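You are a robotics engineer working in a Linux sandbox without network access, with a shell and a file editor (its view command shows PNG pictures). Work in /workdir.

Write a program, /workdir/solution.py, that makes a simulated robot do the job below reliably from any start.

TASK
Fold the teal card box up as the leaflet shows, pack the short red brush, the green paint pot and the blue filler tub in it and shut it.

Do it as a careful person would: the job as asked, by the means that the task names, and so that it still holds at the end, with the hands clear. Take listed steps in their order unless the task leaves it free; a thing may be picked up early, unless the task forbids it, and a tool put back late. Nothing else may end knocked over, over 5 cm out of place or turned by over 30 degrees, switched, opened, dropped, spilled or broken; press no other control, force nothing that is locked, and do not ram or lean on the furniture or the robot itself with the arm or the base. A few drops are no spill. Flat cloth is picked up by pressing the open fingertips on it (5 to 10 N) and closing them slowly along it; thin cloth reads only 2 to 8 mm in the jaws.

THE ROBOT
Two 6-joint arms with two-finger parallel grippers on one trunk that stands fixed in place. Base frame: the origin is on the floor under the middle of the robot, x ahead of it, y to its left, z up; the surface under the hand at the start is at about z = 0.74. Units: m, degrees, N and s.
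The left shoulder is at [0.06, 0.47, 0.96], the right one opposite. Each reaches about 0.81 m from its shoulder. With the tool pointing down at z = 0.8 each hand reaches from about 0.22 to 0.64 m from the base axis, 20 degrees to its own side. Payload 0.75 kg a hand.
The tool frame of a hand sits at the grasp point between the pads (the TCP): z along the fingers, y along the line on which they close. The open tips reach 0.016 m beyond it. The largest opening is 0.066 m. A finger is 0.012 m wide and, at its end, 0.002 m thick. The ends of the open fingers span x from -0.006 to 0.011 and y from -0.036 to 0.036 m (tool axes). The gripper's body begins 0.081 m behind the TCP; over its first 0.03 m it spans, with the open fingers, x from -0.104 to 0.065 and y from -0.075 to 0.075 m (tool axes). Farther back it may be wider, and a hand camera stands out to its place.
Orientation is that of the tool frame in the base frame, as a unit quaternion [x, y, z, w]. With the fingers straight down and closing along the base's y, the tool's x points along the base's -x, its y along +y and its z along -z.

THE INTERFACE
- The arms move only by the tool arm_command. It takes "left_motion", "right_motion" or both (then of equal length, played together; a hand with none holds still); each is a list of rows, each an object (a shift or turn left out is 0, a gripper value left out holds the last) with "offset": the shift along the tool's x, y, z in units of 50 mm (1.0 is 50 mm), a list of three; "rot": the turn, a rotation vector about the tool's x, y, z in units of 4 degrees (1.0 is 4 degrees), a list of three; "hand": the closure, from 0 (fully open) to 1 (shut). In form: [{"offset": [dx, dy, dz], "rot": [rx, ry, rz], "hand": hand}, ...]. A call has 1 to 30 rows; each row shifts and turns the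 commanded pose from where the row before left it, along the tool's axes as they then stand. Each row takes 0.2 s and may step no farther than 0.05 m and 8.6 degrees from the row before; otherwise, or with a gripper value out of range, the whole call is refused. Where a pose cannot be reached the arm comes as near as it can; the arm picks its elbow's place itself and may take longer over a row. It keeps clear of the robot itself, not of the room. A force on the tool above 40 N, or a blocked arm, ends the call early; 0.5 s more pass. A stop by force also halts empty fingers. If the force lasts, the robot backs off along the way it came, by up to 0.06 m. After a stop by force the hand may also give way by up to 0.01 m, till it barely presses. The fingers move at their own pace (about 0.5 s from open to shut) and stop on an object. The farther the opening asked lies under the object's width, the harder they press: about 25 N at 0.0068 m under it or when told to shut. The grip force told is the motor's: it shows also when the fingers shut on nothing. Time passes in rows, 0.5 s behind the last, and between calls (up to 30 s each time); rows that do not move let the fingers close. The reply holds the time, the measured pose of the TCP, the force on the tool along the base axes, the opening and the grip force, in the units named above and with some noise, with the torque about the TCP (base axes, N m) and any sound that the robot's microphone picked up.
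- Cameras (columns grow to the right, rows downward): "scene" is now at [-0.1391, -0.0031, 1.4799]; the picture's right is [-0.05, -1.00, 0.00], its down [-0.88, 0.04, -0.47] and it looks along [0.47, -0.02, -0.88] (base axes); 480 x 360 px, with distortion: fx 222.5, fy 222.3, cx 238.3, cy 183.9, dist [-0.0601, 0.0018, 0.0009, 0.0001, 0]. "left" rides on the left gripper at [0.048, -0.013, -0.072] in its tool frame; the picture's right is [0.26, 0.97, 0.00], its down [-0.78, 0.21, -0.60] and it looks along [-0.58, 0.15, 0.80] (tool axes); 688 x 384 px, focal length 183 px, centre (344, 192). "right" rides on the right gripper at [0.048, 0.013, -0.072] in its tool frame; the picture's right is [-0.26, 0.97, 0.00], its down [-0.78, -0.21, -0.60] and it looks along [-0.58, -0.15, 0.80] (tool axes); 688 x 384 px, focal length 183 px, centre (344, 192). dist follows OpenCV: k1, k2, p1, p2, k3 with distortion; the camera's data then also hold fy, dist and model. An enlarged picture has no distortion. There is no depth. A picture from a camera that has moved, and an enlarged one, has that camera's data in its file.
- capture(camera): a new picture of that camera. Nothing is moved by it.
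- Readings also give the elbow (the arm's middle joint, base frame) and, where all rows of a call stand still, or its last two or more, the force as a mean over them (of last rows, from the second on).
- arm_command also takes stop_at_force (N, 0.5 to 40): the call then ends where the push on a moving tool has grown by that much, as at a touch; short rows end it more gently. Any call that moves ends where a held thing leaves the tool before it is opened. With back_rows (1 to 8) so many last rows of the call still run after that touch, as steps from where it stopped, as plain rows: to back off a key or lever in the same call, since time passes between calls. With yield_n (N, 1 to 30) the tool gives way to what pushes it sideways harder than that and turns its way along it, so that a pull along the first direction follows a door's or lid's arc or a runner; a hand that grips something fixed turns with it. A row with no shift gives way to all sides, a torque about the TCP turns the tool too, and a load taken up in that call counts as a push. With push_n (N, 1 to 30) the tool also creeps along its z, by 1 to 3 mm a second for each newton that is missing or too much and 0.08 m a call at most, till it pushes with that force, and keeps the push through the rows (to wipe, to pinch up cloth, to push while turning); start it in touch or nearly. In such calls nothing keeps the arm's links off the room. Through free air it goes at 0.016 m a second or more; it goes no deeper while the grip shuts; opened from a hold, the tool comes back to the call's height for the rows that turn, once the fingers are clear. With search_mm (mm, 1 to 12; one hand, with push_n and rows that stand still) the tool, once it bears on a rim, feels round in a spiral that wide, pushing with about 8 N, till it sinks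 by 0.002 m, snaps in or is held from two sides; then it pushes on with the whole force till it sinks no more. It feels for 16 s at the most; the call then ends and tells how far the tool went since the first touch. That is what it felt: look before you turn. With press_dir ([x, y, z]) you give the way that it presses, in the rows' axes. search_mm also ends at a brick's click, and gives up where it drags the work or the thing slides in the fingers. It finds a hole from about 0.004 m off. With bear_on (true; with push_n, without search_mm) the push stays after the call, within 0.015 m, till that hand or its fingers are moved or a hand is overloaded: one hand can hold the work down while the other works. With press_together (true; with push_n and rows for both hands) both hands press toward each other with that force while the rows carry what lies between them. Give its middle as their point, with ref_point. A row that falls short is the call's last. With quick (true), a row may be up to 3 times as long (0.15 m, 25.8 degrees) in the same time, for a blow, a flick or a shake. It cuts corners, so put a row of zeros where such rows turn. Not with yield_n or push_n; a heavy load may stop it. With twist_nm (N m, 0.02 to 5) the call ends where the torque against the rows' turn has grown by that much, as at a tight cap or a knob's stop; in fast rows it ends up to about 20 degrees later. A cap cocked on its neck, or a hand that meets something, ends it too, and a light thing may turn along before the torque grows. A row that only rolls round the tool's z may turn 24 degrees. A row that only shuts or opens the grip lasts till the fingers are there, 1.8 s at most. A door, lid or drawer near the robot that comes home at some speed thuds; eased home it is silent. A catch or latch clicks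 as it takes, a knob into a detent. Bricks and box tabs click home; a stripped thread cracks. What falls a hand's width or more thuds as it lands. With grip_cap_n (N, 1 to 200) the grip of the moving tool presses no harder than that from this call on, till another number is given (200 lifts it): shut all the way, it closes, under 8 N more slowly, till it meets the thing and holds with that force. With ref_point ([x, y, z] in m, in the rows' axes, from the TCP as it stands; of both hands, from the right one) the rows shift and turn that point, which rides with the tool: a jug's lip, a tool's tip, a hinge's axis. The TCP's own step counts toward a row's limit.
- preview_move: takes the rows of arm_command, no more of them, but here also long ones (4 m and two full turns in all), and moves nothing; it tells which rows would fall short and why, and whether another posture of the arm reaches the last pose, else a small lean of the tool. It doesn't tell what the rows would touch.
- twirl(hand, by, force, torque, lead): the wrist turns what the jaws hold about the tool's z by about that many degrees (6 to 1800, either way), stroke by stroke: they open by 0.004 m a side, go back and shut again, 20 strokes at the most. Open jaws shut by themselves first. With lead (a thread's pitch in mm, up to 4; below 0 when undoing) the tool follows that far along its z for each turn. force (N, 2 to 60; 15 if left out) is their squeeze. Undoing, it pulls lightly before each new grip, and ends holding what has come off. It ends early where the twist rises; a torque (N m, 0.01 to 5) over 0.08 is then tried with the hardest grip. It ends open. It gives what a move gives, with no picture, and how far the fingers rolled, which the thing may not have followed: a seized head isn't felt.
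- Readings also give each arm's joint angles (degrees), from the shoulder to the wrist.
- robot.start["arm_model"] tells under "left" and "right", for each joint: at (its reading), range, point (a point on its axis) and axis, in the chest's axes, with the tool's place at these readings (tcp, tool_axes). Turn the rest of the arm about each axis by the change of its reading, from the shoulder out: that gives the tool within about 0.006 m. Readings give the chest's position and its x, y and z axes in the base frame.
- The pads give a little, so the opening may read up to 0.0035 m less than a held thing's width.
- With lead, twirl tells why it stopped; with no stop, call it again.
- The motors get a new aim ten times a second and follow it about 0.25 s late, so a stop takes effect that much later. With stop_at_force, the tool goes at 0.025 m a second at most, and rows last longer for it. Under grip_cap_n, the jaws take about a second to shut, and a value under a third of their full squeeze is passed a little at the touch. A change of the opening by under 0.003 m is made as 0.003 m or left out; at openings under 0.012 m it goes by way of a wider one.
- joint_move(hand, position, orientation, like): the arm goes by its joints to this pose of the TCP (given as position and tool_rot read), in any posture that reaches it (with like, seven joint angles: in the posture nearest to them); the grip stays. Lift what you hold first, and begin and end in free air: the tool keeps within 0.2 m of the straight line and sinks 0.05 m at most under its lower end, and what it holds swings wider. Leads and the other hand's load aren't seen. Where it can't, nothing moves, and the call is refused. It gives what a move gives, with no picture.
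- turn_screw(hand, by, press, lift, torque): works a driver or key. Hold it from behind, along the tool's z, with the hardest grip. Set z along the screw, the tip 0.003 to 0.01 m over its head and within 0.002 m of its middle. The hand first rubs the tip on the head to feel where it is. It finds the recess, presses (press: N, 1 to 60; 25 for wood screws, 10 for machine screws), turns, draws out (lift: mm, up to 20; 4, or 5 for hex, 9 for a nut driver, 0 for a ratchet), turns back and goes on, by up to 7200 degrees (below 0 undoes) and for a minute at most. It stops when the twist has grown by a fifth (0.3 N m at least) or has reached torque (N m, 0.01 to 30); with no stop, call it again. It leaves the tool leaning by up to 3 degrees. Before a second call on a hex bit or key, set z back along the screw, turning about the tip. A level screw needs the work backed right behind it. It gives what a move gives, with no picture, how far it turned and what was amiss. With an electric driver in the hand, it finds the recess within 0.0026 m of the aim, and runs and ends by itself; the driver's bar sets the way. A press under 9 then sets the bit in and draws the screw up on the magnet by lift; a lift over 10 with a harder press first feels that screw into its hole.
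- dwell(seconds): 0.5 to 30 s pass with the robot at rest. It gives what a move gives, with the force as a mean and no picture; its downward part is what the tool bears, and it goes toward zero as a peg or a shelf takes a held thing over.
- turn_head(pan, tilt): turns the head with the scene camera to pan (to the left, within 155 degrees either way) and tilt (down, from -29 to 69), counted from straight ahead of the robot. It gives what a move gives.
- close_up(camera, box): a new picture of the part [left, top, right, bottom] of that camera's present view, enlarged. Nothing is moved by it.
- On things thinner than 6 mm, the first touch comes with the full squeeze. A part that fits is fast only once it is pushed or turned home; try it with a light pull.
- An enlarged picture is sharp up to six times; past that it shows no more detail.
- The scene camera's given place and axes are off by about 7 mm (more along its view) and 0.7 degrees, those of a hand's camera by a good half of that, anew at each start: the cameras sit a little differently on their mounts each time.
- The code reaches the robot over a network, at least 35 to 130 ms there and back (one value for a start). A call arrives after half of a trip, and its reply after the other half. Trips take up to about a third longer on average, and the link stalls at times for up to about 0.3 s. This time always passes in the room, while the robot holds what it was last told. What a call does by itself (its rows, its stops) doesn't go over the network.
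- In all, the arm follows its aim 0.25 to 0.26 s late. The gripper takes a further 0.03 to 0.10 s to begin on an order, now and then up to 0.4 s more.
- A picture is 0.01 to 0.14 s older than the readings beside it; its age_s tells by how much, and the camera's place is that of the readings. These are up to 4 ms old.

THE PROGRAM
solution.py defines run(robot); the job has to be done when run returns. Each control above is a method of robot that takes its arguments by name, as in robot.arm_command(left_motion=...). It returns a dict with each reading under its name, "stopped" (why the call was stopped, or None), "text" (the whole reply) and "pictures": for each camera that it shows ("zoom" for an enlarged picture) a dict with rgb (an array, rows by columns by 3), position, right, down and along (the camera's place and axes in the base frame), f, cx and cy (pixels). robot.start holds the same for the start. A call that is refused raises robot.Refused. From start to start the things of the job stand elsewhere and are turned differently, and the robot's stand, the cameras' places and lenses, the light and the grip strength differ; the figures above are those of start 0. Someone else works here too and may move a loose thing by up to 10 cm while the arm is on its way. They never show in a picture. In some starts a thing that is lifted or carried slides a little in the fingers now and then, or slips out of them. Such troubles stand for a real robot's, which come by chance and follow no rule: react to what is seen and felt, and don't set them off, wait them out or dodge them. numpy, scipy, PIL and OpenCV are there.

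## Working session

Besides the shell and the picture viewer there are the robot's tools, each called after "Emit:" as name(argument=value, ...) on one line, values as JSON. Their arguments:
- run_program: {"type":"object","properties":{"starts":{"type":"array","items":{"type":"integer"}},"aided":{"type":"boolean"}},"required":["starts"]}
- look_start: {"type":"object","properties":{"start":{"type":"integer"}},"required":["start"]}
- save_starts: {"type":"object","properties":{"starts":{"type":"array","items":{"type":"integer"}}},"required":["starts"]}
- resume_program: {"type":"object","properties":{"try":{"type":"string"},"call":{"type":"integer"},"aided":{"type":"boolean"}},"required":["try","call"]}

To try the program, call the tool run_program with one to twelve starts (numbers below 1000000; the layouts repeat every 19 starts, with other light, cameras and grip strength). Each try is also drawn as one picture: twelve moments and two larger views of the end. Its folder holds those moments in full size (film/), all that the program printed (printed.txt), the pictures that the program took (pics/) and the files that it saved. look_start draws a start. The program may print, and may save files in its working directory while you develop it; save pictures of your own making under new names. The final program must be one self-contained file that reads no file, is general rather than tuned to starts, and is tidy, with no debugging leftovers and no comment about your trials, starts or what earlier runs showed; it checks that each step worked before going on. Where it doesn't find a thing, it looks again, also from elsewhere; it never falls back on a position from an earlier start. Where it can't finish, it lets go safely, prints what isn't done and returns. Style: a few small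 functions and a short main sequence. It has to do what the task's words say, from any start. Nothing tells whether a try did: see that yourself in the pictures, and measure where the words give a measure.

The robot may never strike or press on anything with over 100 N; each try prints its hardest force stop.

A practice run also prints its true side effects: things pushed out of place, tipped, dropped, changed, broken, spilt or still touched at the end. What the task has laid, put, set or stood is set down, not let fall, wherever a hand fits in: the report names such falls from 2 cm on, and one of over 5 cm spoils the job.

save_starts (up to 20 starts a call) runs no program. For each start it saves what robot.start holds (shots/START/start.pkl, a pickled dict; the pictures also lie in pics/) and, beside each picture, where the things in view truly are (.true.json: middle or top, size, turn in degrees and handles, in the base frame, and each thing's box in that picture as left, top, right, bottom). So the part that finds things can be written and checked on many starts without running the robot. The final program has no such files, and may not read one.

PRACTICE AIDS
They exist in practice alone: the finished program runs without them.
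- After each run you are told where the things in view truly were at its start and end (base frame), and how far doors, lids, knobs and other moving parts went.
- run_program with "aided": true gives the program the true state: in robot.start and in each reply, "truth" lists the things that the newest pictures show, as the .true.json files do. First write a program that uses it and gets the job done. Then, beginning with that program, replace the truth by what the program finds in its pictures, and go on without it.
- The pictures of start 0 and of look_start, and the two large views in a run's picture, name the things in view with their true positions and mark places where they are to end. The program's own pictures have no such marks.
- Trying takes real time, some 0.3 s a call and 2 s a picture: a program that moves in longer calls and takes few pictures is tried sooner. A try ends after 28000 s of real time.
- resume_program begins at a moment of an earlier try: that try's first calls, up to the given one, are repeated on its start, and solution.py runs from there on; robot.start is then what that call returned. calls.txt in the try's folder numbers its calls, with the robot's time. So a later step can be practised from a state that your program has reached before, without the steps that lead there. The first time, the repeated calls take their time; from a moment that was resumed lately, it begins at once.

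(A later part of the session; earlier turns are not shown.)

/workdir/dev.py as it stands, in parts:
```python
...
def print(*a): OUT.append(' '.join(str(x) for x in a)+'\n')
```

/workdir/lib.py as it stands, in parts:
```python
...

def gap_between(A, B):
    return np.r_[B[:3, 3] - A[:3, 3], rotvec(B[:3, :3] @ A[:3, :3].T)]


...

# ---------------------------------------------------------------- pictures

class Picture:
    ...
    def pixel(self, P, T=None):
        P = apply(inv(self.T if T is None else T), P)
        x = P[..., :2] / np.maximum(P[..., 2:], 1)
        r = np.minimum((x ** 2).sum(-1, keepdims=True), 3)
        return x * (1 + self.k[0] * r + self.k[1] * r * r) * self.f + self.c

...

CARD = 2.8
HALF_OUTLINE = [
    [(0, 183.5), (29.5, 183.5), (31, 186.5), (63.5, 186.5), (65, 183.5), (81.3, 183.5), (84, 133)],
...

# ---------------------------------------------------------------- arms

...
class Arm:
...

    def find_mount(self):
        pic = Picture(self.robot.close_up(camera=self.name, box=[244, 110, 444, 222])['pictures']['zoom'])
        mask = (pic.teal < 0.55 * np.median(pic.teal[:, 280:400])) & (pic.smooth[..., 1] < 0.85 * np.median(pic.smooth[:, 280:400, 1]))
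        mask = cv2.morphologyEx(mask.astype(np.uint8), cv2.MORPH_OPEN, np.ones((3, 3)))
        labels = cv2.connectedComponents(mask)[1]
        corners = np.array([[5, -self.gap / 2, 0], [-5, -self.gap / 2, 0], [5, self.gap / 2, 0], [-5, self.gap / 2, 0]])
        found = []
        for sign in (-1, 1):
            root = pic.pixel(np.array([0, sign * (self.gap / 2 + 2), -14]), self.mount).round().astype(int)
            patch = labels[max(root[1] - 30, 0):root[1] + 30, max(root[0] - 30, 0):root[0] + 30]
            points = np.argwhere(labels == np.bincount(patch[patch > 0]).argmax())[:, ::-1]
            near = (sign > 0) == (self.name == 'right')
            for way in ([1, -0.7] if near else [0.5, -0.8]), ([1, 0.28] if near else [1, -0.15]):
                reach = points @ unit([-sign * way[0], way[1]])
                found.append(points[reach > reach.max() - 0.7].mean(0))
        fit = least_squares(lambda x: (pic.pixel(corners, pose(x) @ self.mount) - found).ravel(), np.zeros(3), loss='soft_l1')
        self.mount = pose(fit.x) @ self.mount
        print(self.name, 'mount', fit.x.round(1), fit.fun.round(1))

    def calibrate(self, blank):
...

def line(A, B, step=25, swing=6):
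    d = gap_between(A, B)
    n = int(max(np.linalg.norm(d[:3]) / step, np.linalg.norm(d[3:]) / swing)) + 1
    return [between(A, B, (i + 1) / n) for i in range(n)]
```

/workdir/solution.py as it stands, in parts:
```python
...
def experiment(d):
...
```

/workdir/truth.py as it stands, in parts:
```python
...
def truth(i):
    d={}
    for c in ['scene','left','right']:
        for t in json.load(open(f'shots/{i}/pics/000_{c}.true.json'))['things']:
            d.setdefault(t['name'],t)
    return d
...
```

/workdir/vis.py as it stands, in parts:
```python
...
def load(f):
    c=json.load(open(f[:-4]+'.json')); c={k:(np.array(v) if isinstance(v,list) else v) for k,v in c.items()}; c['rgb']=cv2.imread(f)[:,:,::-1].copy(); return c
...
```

View /workdir/pics/leaf2.png

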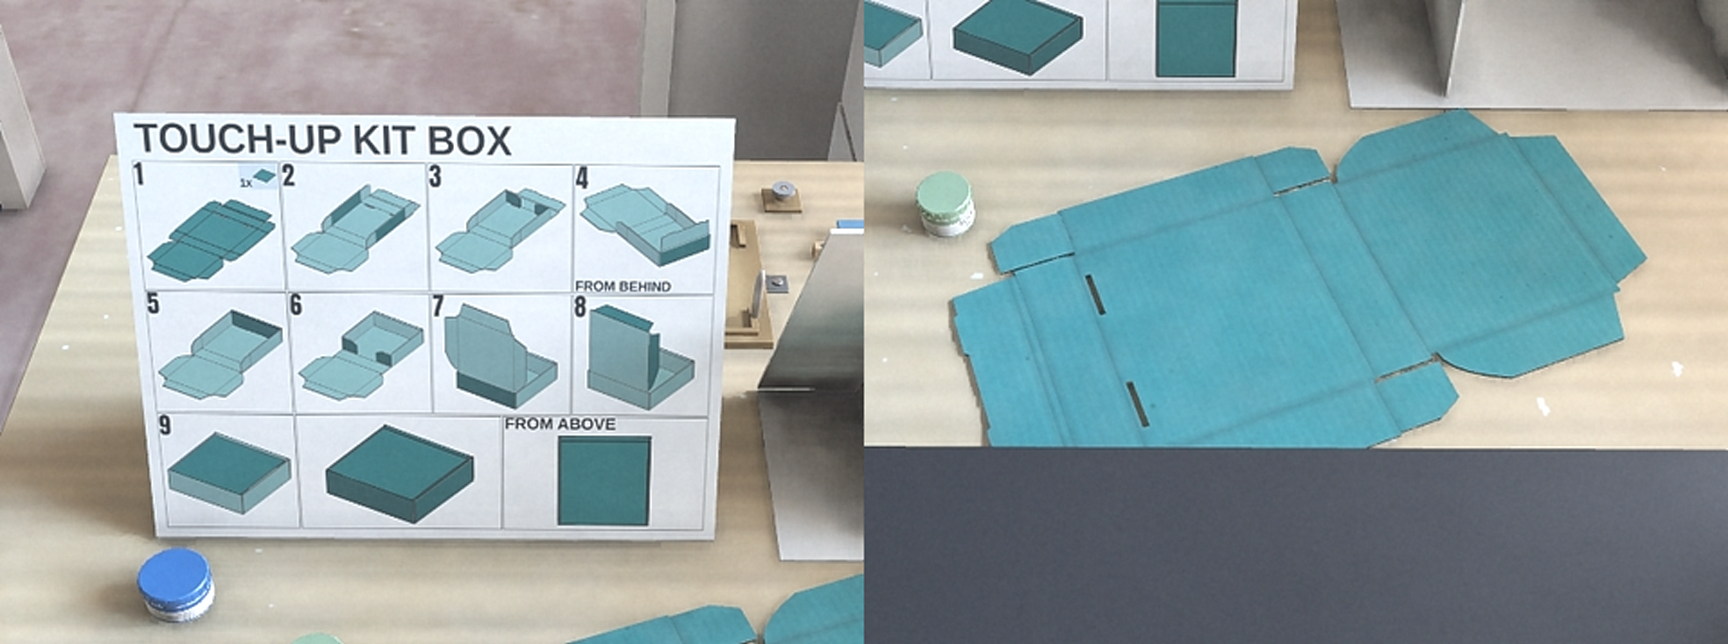

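View /workdir/pics/rect.png

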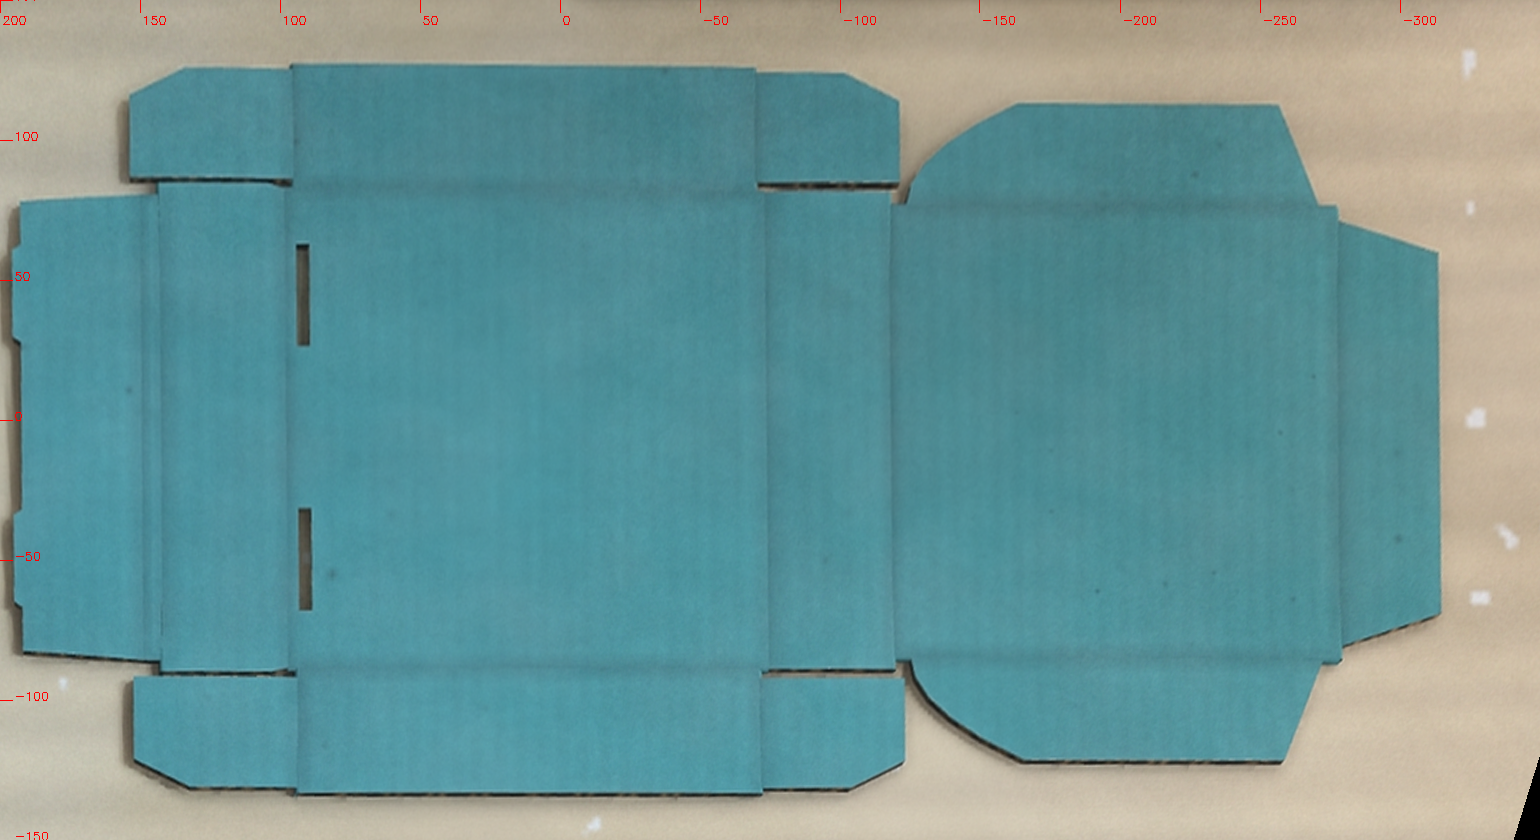

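View /workdir/runs/015_start0/film.png

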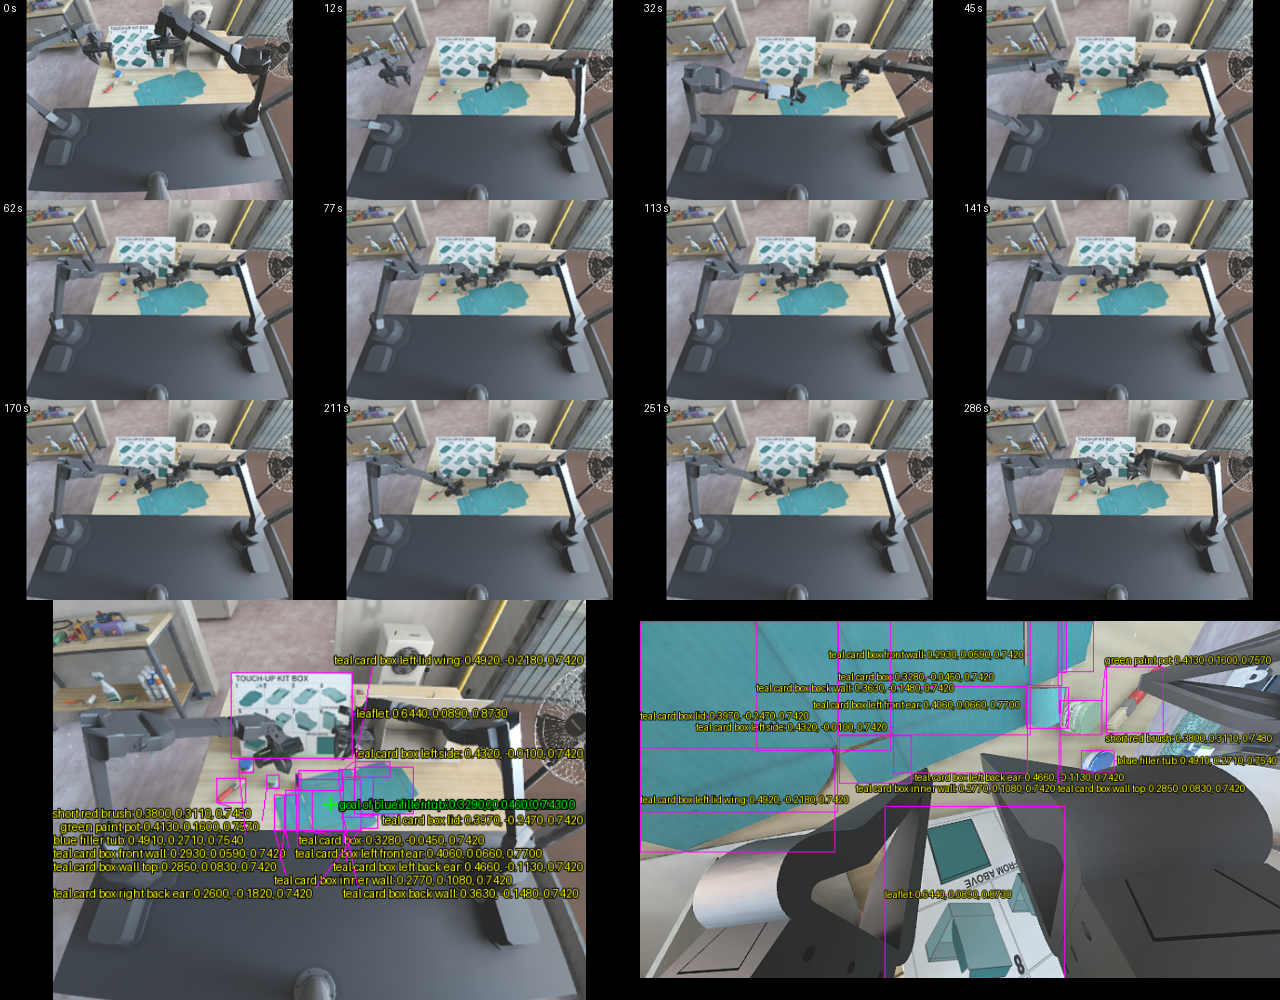

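```bash
cd /workdir && mkdir -p old && cp lib.py dev.py mk old/ && for r in runs/008*; do ls -l --time-style=full-iso $r/calls.txt $r/solution.py $r/pics/000_scene.png | awk '{print $7,$9}'; done; head -20 runs/016_start5/calls.txt; tail -3 runs/015_start0/calls.txt; cat runs/015_start0/printed.txt | head; python3 - <<'E'
import pickle
s,log=pickle.load(open('runs/015_start0/log.pkl','rb'))
print([k for k in s]); print([ (t['name'],list(t)) for t in log[30][3]['truth']][:6])
for n,f,k,d in log[:8]: print(n,f,d.get('time_s'),list(d.get('pictures',{})))
E
```

```text
00:00:00.000000000 runs/008_start1/calls.txt
00:00:00.000000000 runs/008_start1/pics/000_scene.png
06:10:52.780625585 runs/008_start1/solution.py
00:00:00.000000000 runs/008_start15/calls.txt
00:00:00.000000000 runs/008_start15/pics/000_scene.png
06:10:52.664942812 runs/008_start15/solution.py
00:00:00.000000000 runs/008_start9/calls.txt
00:00:00.000000000 runs/008_start9/pics/000_scene.png
06:10:52.274429755 runs/008_start9/solution.py
1 2.1 s joint_move
2 3.8 s joint_move
3 5.0 s turn_head
4 5.0 s capture
5 10.6 s arm_command
6 10.6 s preview_move
7 10.7 s preview_move
8 10.7 s preview_move
9 10.8 s preview_move
10 10.8 s preview_move
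11 10.9 s preview_move
12 10.9 s preview_move
13 10.9 s preview_move
14 11.0 s preview_move
15 11.0 s preview_move
16 12.6 s arm_command
17 12.6 s capture
18 14.8 s arm_command
19 14.9 s capture
20 20.0 s arm_command
84 255.7 s arm_command
85 286.2 s dwell
86 286.3 s close_up
['stopped', 'text', 'time_s', 'left_position', 'left_tool_rot', 'left_contact_force', 'left_moment', 'left_finger_gap', 'left_grip_force', 'left_joint angles', 'left_elbow', 'right_position', 'right_tool_rot', 'right_contact_force', 'right_moment', 'right_finger_gap', 'right_grip_force', 'right_joint angles', 'right_elbow', 'chest position', 'chest axes', 'head pan, tilt', 'truth', 'pictures', 'arm_model']
[('teal card box', ['name', 'centre', 'size', 'yaw', 'tilt', 'foot_top_z']), ('short red brush', ['name', 'centre', 'size', 'yaw', 'tilt', 'foot_top_z']), ('teal card box inside', ['name', 'top', 'size', 'yaw']), ('green paint pot', ['name', 'centre', 'size', 'yaw', 'tilt', 'foot_top_z']), ('blue filler tub', ['name', 'centre', 'size', 'yaw', 'tilt', 'foot_top_z']), ('teal card box left front ear', ['name', 'centre', 'handles', 'moves', 'axis', 'pivot', 'now', 'shut_open'])]
1 joint_move 1.4 []
2 joint_move 3.6 []
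3 turn_head 4.7 []
4 capture None ['scene']
5 arm_command 9.0 []
6 close_up None ['zoom']
7 capture None ['right']
8 arm_command 11.5 []
```

View /workdir/pics/all.png

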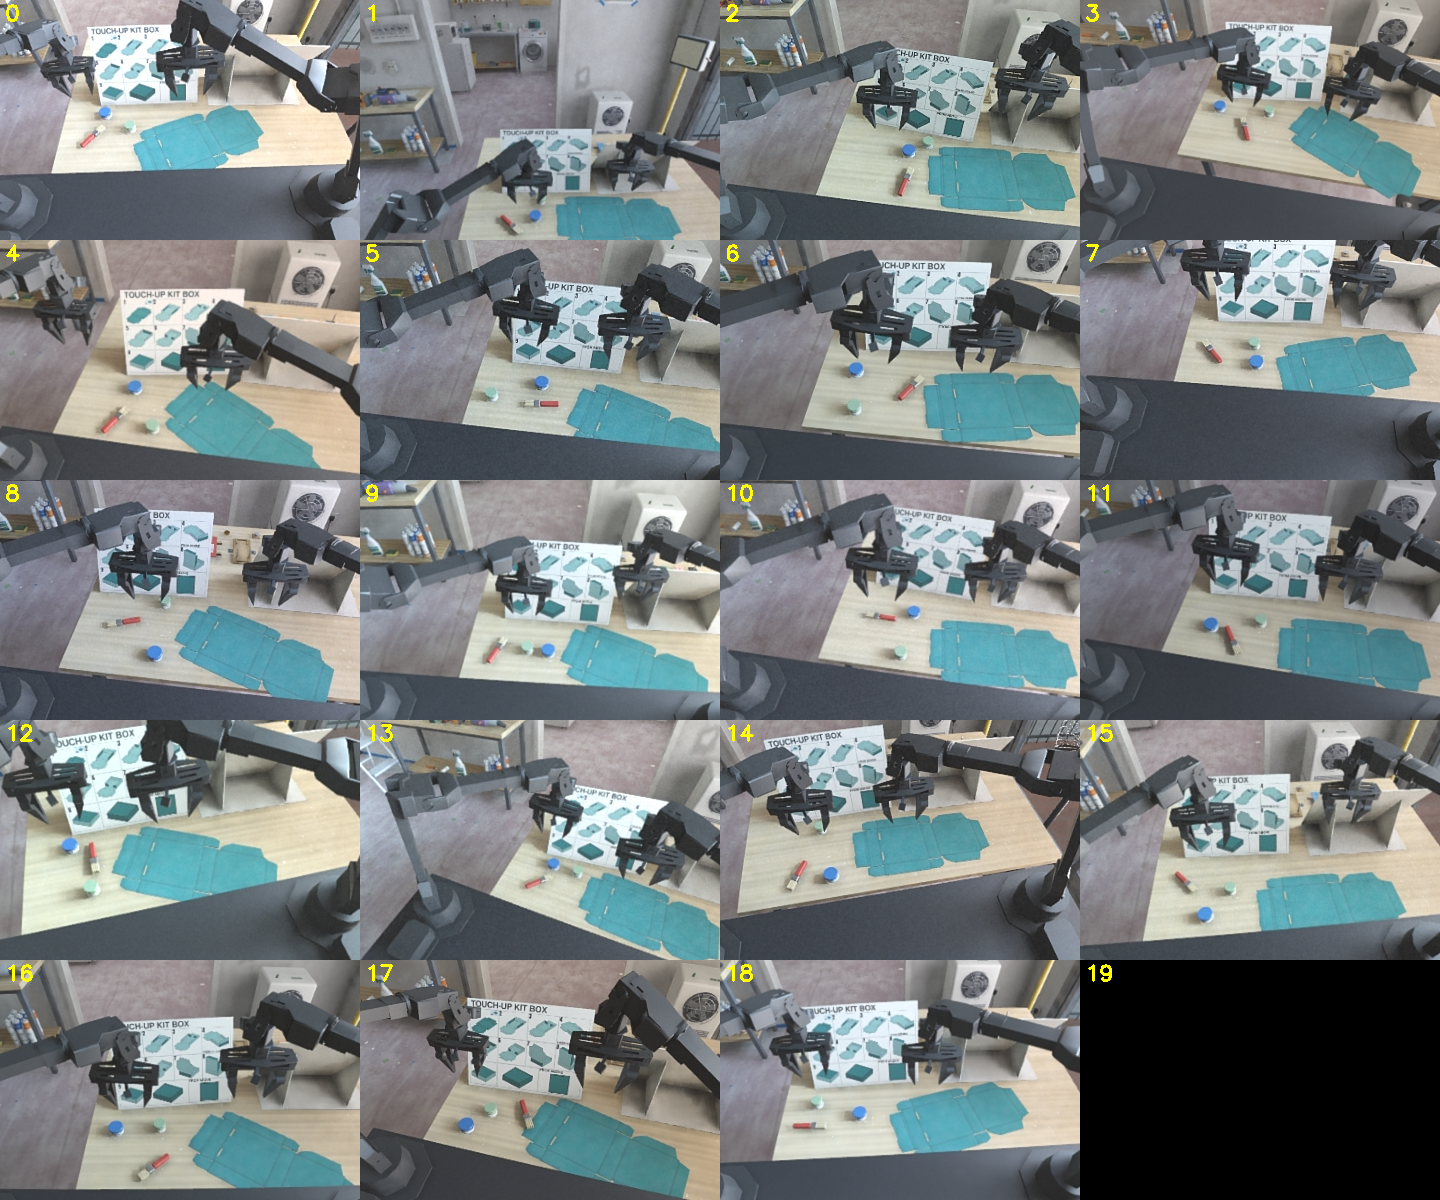

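```bash
cd /workdir && mkdir -p src && cat > src/a_geo.py <<'E'
import cv2
import numpy as np
from scipy.ndimage import map_coordinates
from scipy.optimize import least_squares
from scipy.spatial.transform import Rotation


class Trouble(Exception):
    """A move or a step did not come off."""


# ---------------------------------------------------------------- geometry (mm, degrees)

TABLE = 740.0
X, Y, Z = np.eye(3)


def cos(degrees):
    return np.cos(np.radians(degrees))


def sin(degrees):
    return np.sin(np.radians(degrees))


def unit(v):
    return np.asarray(v, float) / np.linalg.norm(v, axis=-1, keepdims=True)


def heading(v):
    return np.degrees(np.arctan2(v[1], v[0]))


def turn(axis, degrees):
    return Rotation.from_rotvec(np.asarray(axis, float) * np.radians(degrees)).as_matrix()


def rotvec(R):
    return Rotation.from_matrix(R).as_rotvec(degrees=True)


def orthonormal(R):
    U, _, V = np.linalg.svd(R)
    return U @ V


def pose(p=(0, 0, 0), R=np.eye(3)):
    T = np.eye(4)
    T[:3, :3], T[:3, 3] = R, p
    return T


def on_table(x, y, yaw=0):
    return pose((x, y, TABLE), turn(Z, yaw))


def about(point, axis, degrees):
    R = turn(axis, degrees)
    return pose(point - R @ np.asarray(point, float), R)


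def aim(p, fingers, closing):
    z = unit(fingers)
    y = unit(closing - z * (z @ closing))
    return pose(p, np.array([np.cross(y, z), y, z]).T)


def inv(T):
    return pose(-T[:3, :3].T @ T[:3, 3], T[:3, :3].T)


def apply(T, P):
    return np.asarray(P, float) @ T[:3, :3].T + T[:3, 3]


def nudge(x):
    return pose(x[:3], turn(x[3:6], 1))


def raised(T, height):
    return pose(height * Z) @ T


def difference(A, B):
    return np.r_[B[:3, 3] - A[:3, 3], rotvec(B[:3, :3] @ A[:3, :3].T)]


def between(A, B, t):
    d = difference(A, B) * t
    return pose(A[:3, 3] + d[:3], turn(d[3:], 1) @ A[:3, :3])


def line(A, B, step, swing=6):
    d = difference(A, B)
    n = int(max(np.linalg.norm(d[:3]) / step, np.linalg.norm(d[3:]) / swing)) + 1
    return [between(A, B, (i + 1) / n) for i in range(n)]


def keyed(*keys):
    """Rows of numbers running evenly from key to key; each key but the first begins with its count of rows."""
    rows = [np.array(keys[0], float)]
    for count, *key in keys[1:]:
        rows += list(np.linspace(rows[-1], key, count + 1)[1:])
    return rows


E
cat > src/b_box.py <<'E'
# ---------------------------------------------------------------- the box

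CARD = 2.8
FAR, NEAR = 'far', 'near'


def panels():
    """Each panel's parent, a point on its crease, the way it extends from there, and its outline in the flat blank."""
    def mirrored(half):
        return half + [(-u, v) for u, v in half[::-1]]

    table = {
        'base': (None, None, None, mirrored([(86.5, 86.5), (86.5, -86.5)])),
        'front wall': ('base', (0, 86.5), (0, 1), mirrored([(88, 131.8), (88, 86.5)])),
        'wall top': ('front wall', (0, 131.8), (0, 1), mirrored([(84, 138.5), (84, 131.8)])),
        'inner wall': ('wall top', (0, 138.5), (0, 1), mirrored(
            [(29.5, 183.5), (31, 186.5), (63.5, 186.5), (65, 183.5), (81.3, 183.5), (84, 138.5)])),
        'back wall': ('base', (0, -86.5), (0, -1), mirrored([(86, -86.5), (86, -131.4)])),
        'lid': ('back wall', (0, -131.4), (0, -1), mirrored([(82.2, -131.4), (82.2, -295)])),
        'flap': ('lid', (0, -295), (0, -1), mirrored([(77, -295), (65.2, -331.5)]))}
    for where, s in (FAR, 1), (NEAR, -1):
        for name, parent, (u, v), (du, dv), outline in [
                ('side', 'base', (86.5, 0), (1, 0), [(86.5, 85), (131.7, 85), (131.7, -84.5), (86.5, -84.5)]),
                ('front ear', f'{where} side', (86.5, 83.3), (0, 1),
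                 [(89.5, 144), (120, 144), (130, 124), (130, 83.3), (89.5, 83.3)]),
                ('back ear', f'{where} side', (86.5, -83), (0, -1),
                 [(89.5, -83), (130, -83), (130, -117), (120, -136), (89.5, -136)]),
                ('wing', 'lid', (81.9, -213), (1, 0),
                 [(81.9, -138), (95, -143.5), (105, -156), (118.6, -179), (118.6, -274), (81.9, -288)])]:
            table[f'{where} {name}'] = parent, (s * u, v), (s * du, dv), [(s * a, b) for a, b in outline][::s]
    return table


PANELS = panels()


class Box:
    """Where the blank lies and how far each crease is bent."""

    def __init__(self, T):
        self.T, self.angle = T, dict.fromkeys(list(PANELS)[1:], 0.0)

    @staticmethod
    def flat_crease(name):
        _, point, way, _ = PANELS[name]
        return pose((*point, CARD / 2), turn(Z, heading(way)))

    def crease(self, name):
        """Frame on the crease: x toward the unbent panel, z to the inside of the box."""
        return self.panel(PANELS[name][0]) @ self.flat_crease(name)

    def panel(self, name):
        if name == 'base':
            return self.T
        return self.crease(name) @ pose(R=turn(-Y, self.angle[name])) @ inv(self.flat_crease(name))


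E
python3 - <<'E'
s=open('/workdir/lib.py').read()
a=s.index('# ---------------------------------------------------------------- pictures'); b=s.index('# ---------------------------------------------------------------- arms')
open('/workdir/src/c_vis.py','w').write(s[a:b].replace('CARD = 2.8\n',''))
E
cat > src/d_arm.py <<'E'
# ---------------------------------------------------------------- arms

TIP = pose((2.5, 0, 16))
JOINTS = [0, 1, 3, 4, 5, 6]
STIFFNESS = np.array([1.35, 4.7, 3.5, 0.55, 2.1, 0.4])


class Step:
    """A pose of the fingertips, the opening, and the force exerted at a point of the hand."""

    def __init__(self, T, gap=None, force=(0, 0, 0), at=(0, 0, 0)):
        self.T, self.gap, self.force, self.at = T, gap, np.array(force, float), np.array(at, float)


class Arm:
    def __init__(self, robot, name):
        self.robot, self.name, self.side = robot, name, 1 if name == 'left' else -1
        model, chest = robot.start['arm_model'][name], np.array(robot.start['chest position'])
        self.at, self.range = np.array(model['at'])[JOINTS], np.array(model['range'])[JOINTS]
        self.points, self.axes = (np.array(model['point'])[JOINTS] + chest) * 1000, unit(np.array(model['axis'])[JOINTS])
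        self.home = pose((model['tcp'] + chest) * 1000, orthonormal(np.array(model['tool_axes']).T)) @ TIP
        self.error, self.views = np.zeros(12), []
        self.read(robot.start)
        self.command, self.lead, self.aimed = self.told, np.zeros(6), self.q
        self.mount = inv(self.told) @ Picture(robot.start['pictures'][name]).T

    def chain(self, q):
        T, points, axes = np.eye(4), [], []
        for point, axis, angle in zip(self.points, self.axes, q - self.at):
            points.append(apply(T, point))
            axes.append(T[:3, :3] @ axis)
            T = T @ about(point, axis, angle)
        return T @ self.home, np.array(points), np.array(axes)

    def solve(self, T, q):
        for _ in range(40):
            F, points, axes = self.chain(q)
            e = difference(F, T) * [1, 1, 1, 3, 3, 3]
            if np.linalg.norm(e) < 0.02:
                break
            J = np.vstack([np.cross(axes, F[:3, 3] - points).T * np.pi / 180, 3 * axes.T])
            step = np.linalg.solve(J.T @ J + 1e-3 * np.eye(6), J.T @ e)
            q = np.clip(q + step / max(1, abs(step).max() / 20), *self.range.T)
        return q, np.linalg.norm(e)

    def base(self, error):
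        return about(np.array([350.0, 0, TABLE]), np.r_[error[9:11], 0], 1) @ pose(error[6:9])

    def true_pose(self, q, error=None):
        error = self.error if error is None else error
        return self.base(error) @ self.chain(q + error[:6])[0]

    def joints_for(self, T, q):
        q, miss = self.solve(inv(self.base(self.error)) @ T, q + self.error[:6])
        if miss > 1:
            raise Trouble(f'the {self.name} hand cannot reach {T[:3, 3].round()}')
        return q - self.error[:6]

    def posture(self, T):
        """Joints for a pose, with the elbow up and the wrist bent down."""
        swing = -self.side * heading(T[:3, 3] - 216 * T[:3, 2] - self.points[0])
        roll = (swing + self.side * (heading(T[:3, 1]) - 90) + 180) % 360 - 180
        return self.joints_for(T, np.array([swing, 15, 85, 0, 75, roll]))

    def read(self, reply):
        def get(key):
            return np.array(reply[f'{self.name}_{key}'])
        self.told = pose(get('position') * 1000, Rotation.from_quat(get('tool_rot')).as_matrix()) @ TIP
        self.q = self.solve(self.told, get('joint angles')[JOINTS])[0]
        self.gap, self.force, self.grip = get('finger_gap') * 1000, get('contact_force'), get('grip_force')

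    @property
    def T(self):
        return self.true_pose(self.q)

    @property
    def goal(self):
        return self.true_pose(self.aimed)

    def slack(self, q):
        """How far each joint sags under the arm's weight, and how far it trails for friction."""
        F, p, axes = self.chain(q)
        hand = F[:3, 3] - 130 * F[:3, 2]

        def lever(j, point):
            return np.cross(point - p[j], -Z) @ axes[j] / 100
        shoulder = 0.8 * lever(1, (p[1] + p[2]) / 2) + 0.8 * lever(1, (p[2] + p[4]) / 2) + lever(1, hand)
        sag = np.array([0, 0.07 + 0.137 * shoulder, 0.4, 0.6 * lever(3, hand), 0.06 + 0.43 * lever(4, hand), 0])
        return sag, np.array([0.33, 0.2 + 0.06 * abs(shoulder), 0.48, 0.25, 0.2, 0.35])

    def command_for(self, step):
        """The pose to ask for, so that the soft joints come to the step's pose and exert its force."""
        q = self.joints_for(step.T, self.aimed)
        self.lead, self.aimed = np.clip(self.lead + (q - self.aimed) * 12, -1, 1), q
        sag, play = self.slack(q)
        F, points, axes = self.chain(q)
        torque = np.cross(axes, apply(F, step.at) - points) @ step.force / 1000
        return self.chain(np.clip(q - sag + play * self.lead + torque / STIFFNESS, *self.range.T))[0]

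    def rows_for(self, steps):
        rows, last = [], self.command @ inv(TIP)
        for step in steps:
            for target in line(last, self.command_for(step) @ inv(TIP), 48, 8.4):
                shift, last = inv(last) @ target, target
                rows.append({'offset': list(shift[:3, 3] / 50), 'rot': list(rotvec(shift[:3, :3]) / 4)})
                if step.gap is not None:
                    rows[-1]['hand'] = float(np.clip(1 - step.gap / 66, 0, 1))
        return rows, last @ TIP

    def follow(self, steps, **options):
        try:
            rows, self.command = self.rows_for(steps)
            for i in range(0, len(rows), 30):
                reply = self.robot.arm_command(**{f'{self.name}_motion': rows[i:i + 30]}, **options)
                self.read(reply)
                if reply['stopped']:
                    self.command = self.chain(self.q - self.slack(self.q)[0])[0]
                    raise Trouble(f'the {self.name} hand was stopped: {reply["stopped"]}')
        except Trouble:
            self.aimed = self.q
            raise

    def go(self, *poses, gap=None, step=25):
        poses = [self.goal, *poses]
        self.follow([Step(T, gap) for A, B in zip(poses, poses[1:]) for T in line(A, B, step)])

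    def travel(self, T, gap=None, height=75):
        """Up to a height over the table, across by the joints, and down to the pose."""
        A = self.goal
        up, over = (raised(P, max(0, TABLE + height - P[2, 3])) for P in (A, T))
        start, end = self.joints_for(up, self.aimed), self.posture(over)
        count = int(max(abs(end - start).max() / 7, np.linalg.norm(over[:3, 3] - up[:3, 3]) / 35)) + 2
        across = [self.true_pose(q) for q in np.linspace(start, end, count)]
        across = [raised(P, max(0, TABLE + height - P[2, 3])) for P in across[1:]]
        self.follow([Step(P) for P in line(A, up, 20)] + [Step(P, gap) for P in across + line(over, T, 20)])

    def jump(self, T):
        self.aimed = self.posture(T)
        self.command = self.chain(self.aimed)[0]
        tcp = self.command @ inv(TIP)
        self.read(self.robot.joint_move(hand=self.name, position=list(tcp[:3, 3] / 1000),
                                        orientation=list(Rotation.from_matrix(tcp[:3, :3]).as_quat()),
                                        like=list(np.insert(self.aimed, 2, 0))))

    def stand_by(self):
        self.travel(aim((330, self.side * 300, TABLE + 140), -Z, Y), height=120)

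    def picture(self):
        return Picture(self.robot.capture(camera=self.name)['pictures'][self.name])

E
python3 - <<'E'
s=open('/workdir/lib.py').read()
a=s.index('    def find_mount'); b=s.index('def line(A')
open('/workdir/src/d_arm.py','a').write(s[a:b].replace('gap_between','difference'))
E
cat > src/f_ops.py <<'E'
# ---------------------------------------------------------------- hand movements

class Fork:
    """Poses of an open hand astride a crease, given by its outer fingertip in the crease's frame."""

    def __init__(self, H, camera, tilt=0):
        self.H, self.tilt = H, tilt
        self.outer = np.sign(H[:3, 1] @ camera)

    def at(self, x, z, lean, gap, fx=0, fz=0):
        finger = np.array([0, self.outer * gap / 2, 0])
        hand = pose((x, 0, z), turn(Y, lean) @ turn(X, self.tilt)) @ aim(0, -Z, self.outer * X) @ pose(-finger)
        return Step(self.H @ hand, gap, self.H[:3, :3] @ (fx, 0, fz), finger)

    def on_arc(self, radius, angle, lean, gap, inward=0, along=0):
        R = turn(-Y, angle)
        (x, _, z), (fx, _, fz) = R @ (radius, 0, -CARD / 2), R @ (-inward, 0, along)
        return self.at(x, z, lean, gap, fx, fz)


def pressing_pose(T, arm, u, v, tilt):
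    return T @ aim((u, v, CARD + 5 * sin(tilt)), (0, -arm.side * sin(tilt), -cos(tilt)), -arm.side * -X)


def press(arm, T, gap, force):
    arm.travel(raised(T, 20), gap)
    arm.follow([Step(P) for P in line(arm.goal, T, 5)] + [Step(T, None, -f * Z) for f in np.linspace(0, force, 5)])


def release(arm, force):
    T = arm.goal
    arm.follow([Step(T, None, -f * Z) for f in np.linspace(force, 0, 4)] + [Step(raised(T, h)) for h in (3, 10, 25)])


def drag(arm, move, force=8):
    path = line(arm.goal, move @ arm.goal, 10, 2)
    pull = 0.4 * force * unit(path[-1][:3, 3] - arm.goal[:3, 3] + 1e-9)
    arm.follow([Step(T, None, pull - force * Z) for T in path] + [Step(path[-1], None, -force * Z)] * 2)


E
cat > src/x_dev.py <<'E'
# ================= dev helpers
import pickle, base64, zlib
np.set_printoptions(precision=1,suppress=True,linewidth=200)
OUT=[]
def print(*a): OUT.append(' '.join(f'{x:.1f}' if isinstance(x,float) else str(x) for x in a)+'\n')
class Rec:
    def __init__(s,robot): s.r=robot; s.start=robot.start; s.Refused=robot.Refused; s.log=[]; s.truth={t['name']:t for t in robot.start.get('truth',[])}; s.fresh=list(s.truth); s.n=0; s.tag=''; s.time=0
    def __getattr__(s,f):
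        def g(**k):
            r=getattr(s.r,f)(**k); s.n+=1; s.time=r.get('time_s',s.time)
            if r.get('truth'): s.truth.update({t['name']:t for t in r['truth']}); s.fresh=[t['name'] for t in r['truth']]
            d={a:b for a,b in r.items() if a!='pictures'}; d['pictures']={c:{a:b for a,b in p.items() if a!='rgb'} for c,p in r.get('pictures',{}).items()}; d['tag']=s.tag
            s.log.append((s.n,f,k,d))
            if r.get('stopped'): print('STOPPED',s.n,r['stopped'])
            extra=[l for l in r.get('text','').split('\n') if l and not l.startswith(('left_','right_','time_s','chest','head pan')) and 'joints allow' not in l and 'stops so far' not in l]
            if extra and f not in('capture','close_up'): print('TEXT',s.n,' '.join(extra)[:300])
            return r
        return g
TRUE={n:'teal card box '+n.replace('far','left').replace('near','right').replace('wing','lid wing').replace('flap','lid flap') for n in list(PANELS)[1:]}
SHORT=dict(zip(list(PANELS)[1:],'F T I B L FL fS fF fB fW nS nF nB nW'.split()))
MARKS={'side':((86.5,0),(109.1,0)),'front ear':((109.8,83.4),(109,112)),'back ear':((109.8,-83),(109,-108.5)),'wing':((81.8,-213.3),(99.3,-216)),'front wall':((0,86.6),(0,109.5)),'wall top':((0,131.8),(0,135.3)),'inner wall':((0,138.5),(0,160.7)),'back wall':((0,-86.5),(0,-109.1)),'lid':((0,-131.4),(0,-213))}
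def true_box(truth,fresh=None,flat=True):
    b=Box(np.eye(4)); P=[[0,0,1.4]]; Q=[truth['teal card box']['centre']]
    for n,t in TRUE.items():
        if t in truth: b.angle[n]=truth[t]['now']
    for n,t in TRUE.items():
        m=MARKS.get(n.replace('far ','').replace('near ',''))
        if m and t in (fresh or truth) and all(TRUE[p] in (fresh or truth) for p in [PANELS[n][0]] if p!='base'):
            for (u,v),key in zip(m,('pivot','centre')): P.append(apply(b.panel(n),(u*(-1 if 'near' in n else 1),v,1.4))); Q.append(truth[t][key])
    P,Q=np.array(P),np.array(Q)*1000
    if len(P)<4:
        t=truth['teal card box']; b.T=on_table(Q[0,0],Q[0,1],t['yaw']+180); return b
    U,_,V=np.linalg.svd((Q-Q.mean(0)).T@(P-P.mean(0))); R=U@np.diag([1,1,np.linalg.det(U@V)])@V
    b.T=pose(Q.mean(0)-R@P.mean(0),R)
    if flat: b.T=on_table(b.T[0,3],b.T[1,3],heading(R[:,0]))
    return b
class Dev:
    def __init__(s,robot):
        s.robot=Rec(robot)
        if RESUME:
            st=pickle.loads(zlib.decompress(base64.b64decode(RESUME))); s.robot.n=st['n']; s.robot.truth={**st['truth'],**s.robot.truth}; s.stage=st['stage']
            s.L,s.R=Arm.__new__(Arm),Arm.__new__(Arm)
            for a,k in ((s.L,'L'),(s.R,'R')): a.__dict__.update(st[k]); a.robot=s.robot
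            s.scene=Picture.__new__(Picture); s.scene.__dict__.update(st['scene']); s.look()
        else: s.L=Arm(s.robot,'left'); s.R=Arm(s.robot,'right'); s.stage=None
    def mark(s,stage):
        s.robot.dwell(seconds=0.5); s.stage=stage
        st=dict(n=s.robot.n,truth=s.robot.truth,stage=stage,scene={k:getattr(s.scene,k) for k in ('T','f','c','k')},**{k:{x:y for x,y in a.__dict__.items() if x!='robot'} for a,k in ((s.L,'L'),(s.R,'R'))})
        pickle.dump(st,open(f'ck_{stage}.pkl','wb')); print('== MARK',stage,'call',s.robot.n,'t',s.robot.time)
    def look(s): s.box=true_box(s.robot.truth,s.robot.fresh); return s.box
    def state(s,*ks):
        b=true_box(s.robot.truth,s.robot.fresh,False)
        return f"box {b.T[:3,3]-[0,0,TABLE]} {rotvec(b.T[:3,:3])} "+' '.join(f"{SHORT[n]}={a:.0f}"+('' if TRUE[n] in s.robot.fresh else '?') for n,a in b.angle.items() if (SHORT[n] in ks if ks else abs(a)>1))
    def rep(s,tag,a,*ks): print(f'[{s.robot.n}]',tag,s.state(*ks),'| gap',a.gap,'grip',float(a.grip),'err',s.box.T[:3,:3].T@difference(a.goal,a.T)[:3],'F',a.force)
    def snap(s,tag,P=(0,0,20),w=50):
        s.robot.tag=tag; u,v=s.scene.pixel(apply(s.box.T,P))
        s.robot.close_up(camera='scene',box=[int(u-w),int(v-w*.75),int(u+w),int(v+w*.75)]); print(f'[{s.robot.n}] snap',tag,s.state())
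    def setup(s):
        for a,y in ((s.L,420),(s.R,-480)): a.jump(aim([300,y,950],-Z,Y))
        s.robot.turn_head(pan=0,tilt=58)
        s.scene=Picture(s.robot.capture(camera='scene')['pictures']['scene']); B=s.look().T
        for a,sg in ((s.R,-1),(s.L,1)):
            for i,(p,tilt,yaw) in enumerate([((0,30*sg,60),(0,0),0),((40,30*sg,90),(20,0),70),((0,50*sg,90),(25,-20),-70),((0,20*sg,90),(10,20),0)]):
                T=B@pose(p,turn([-sg*tilt[0],tilt[1],0],1)@turn(Z,yaw)@aim([0,0,0],-Z,Y)[:3,:3])
                a.travel(T,66)
                if i==0 and not DRY: a.find_mount()
                if not DRY: a.calibrate(B)
            print(a.error)
            a.stand_by()
DRY=False
def run(robot):
    d=Dev(robot); robot_=robot
    try: experiment(d)
    except Exception:
        import traceback; print(traceback.format_exc()[-900:])
    finally:
        pickle.dump((d.robot.start,d.robot.log),open('log.pkl','wb'))
        open('out.txt','w').write(''.join(OUT))
E
cat > mk <<'E'
#!/usr/bin/env python3
import sys,glob,base64,zlib,pickle,py_compile
s=''.join(open(f).read() for f in sorted(glob.glob('/workdir/src/*.py')))+open(f'/workdir/exp/{sys.argv[1]}.py').read()
r=None
if len(sys.argv)>2:
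    f=sorted(glob.glob(f'/workdir/runs/{sys.argv[2]}*/ck_{sys.argv[3]}.pkl'))[-1]; b=open(f,'rb').read(); r=base64.b64encode(zlib.compress(b)).decode(); print(f.split('/')[-2],'call',pickle.loads(b)['n'])
open('/workdir/solution.py','w').write(s+f'\nRESUME={r!r}\n'); py_compile.compile('/workdir/solution.py',doraise=True)
E
chmod +x mk; ls runs/015_start0/pics | head -12; cat mont.py
```

```text
000_left.json
000_left.png
000_right.json
000_right.png
000_scene.json
000_scene.png
004_scene.json
004_scene.png
006_zoom.json
006_zoom.png
007_right.json
007_right.png
import sys,cv2,numpy as np,glob,os
def mont(files,cols,out,scale=1.0):
    ims=[cv2.imread(f) for f in files]
    h=max(i.shape[0] for i in ims); w=max(i.shape[1] for i in ims)
    T=[]
    for f,i in zip(files,ims):
        t=np.zeros((h,w,3),np.uint8); t[:i.shape[0],:i.shape[1]]=i
        t=cv2.resize(t,None,fx=scale,fy=scale,interpolation=cv2.INTER_CUBIC if scale>1 else cv2.INTER_AREA)
        cv2.putText(t,os.path.basename(f)[:-4],(4,16),0,0.5,(0,0,0),3);cv2.putText(t,os.path.basename(f)[:-4],(4,16),0,0.5,(0,255,255),1); T.append(t)
    while len(T)%cols: T.append(T[0]*0)
    cv2.imwrite(out,np.vstack([np.hstack(T[i:i+cols]) for i in range(0,len(T),cols)]))
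if __name__=='__main__':
    # mont.py run cols scale patterns...
    run=sorted(glob.glob(f'runs/{sys.argv[1]}*'))[-1] if sys.argv[1]!='last' else sorted(glob.glob('runs/*'),key=os.path.getmtime)[-1]
    fs=[]
    for p in sys.argv[4:]: fs+=sorted(glob.glob(f'{run}/pics/{p}*.png'))
    mont(fs,int(sys.argv[2]),'pics/m.png',float(sys.argv[3])); print(run,len(fs))
```

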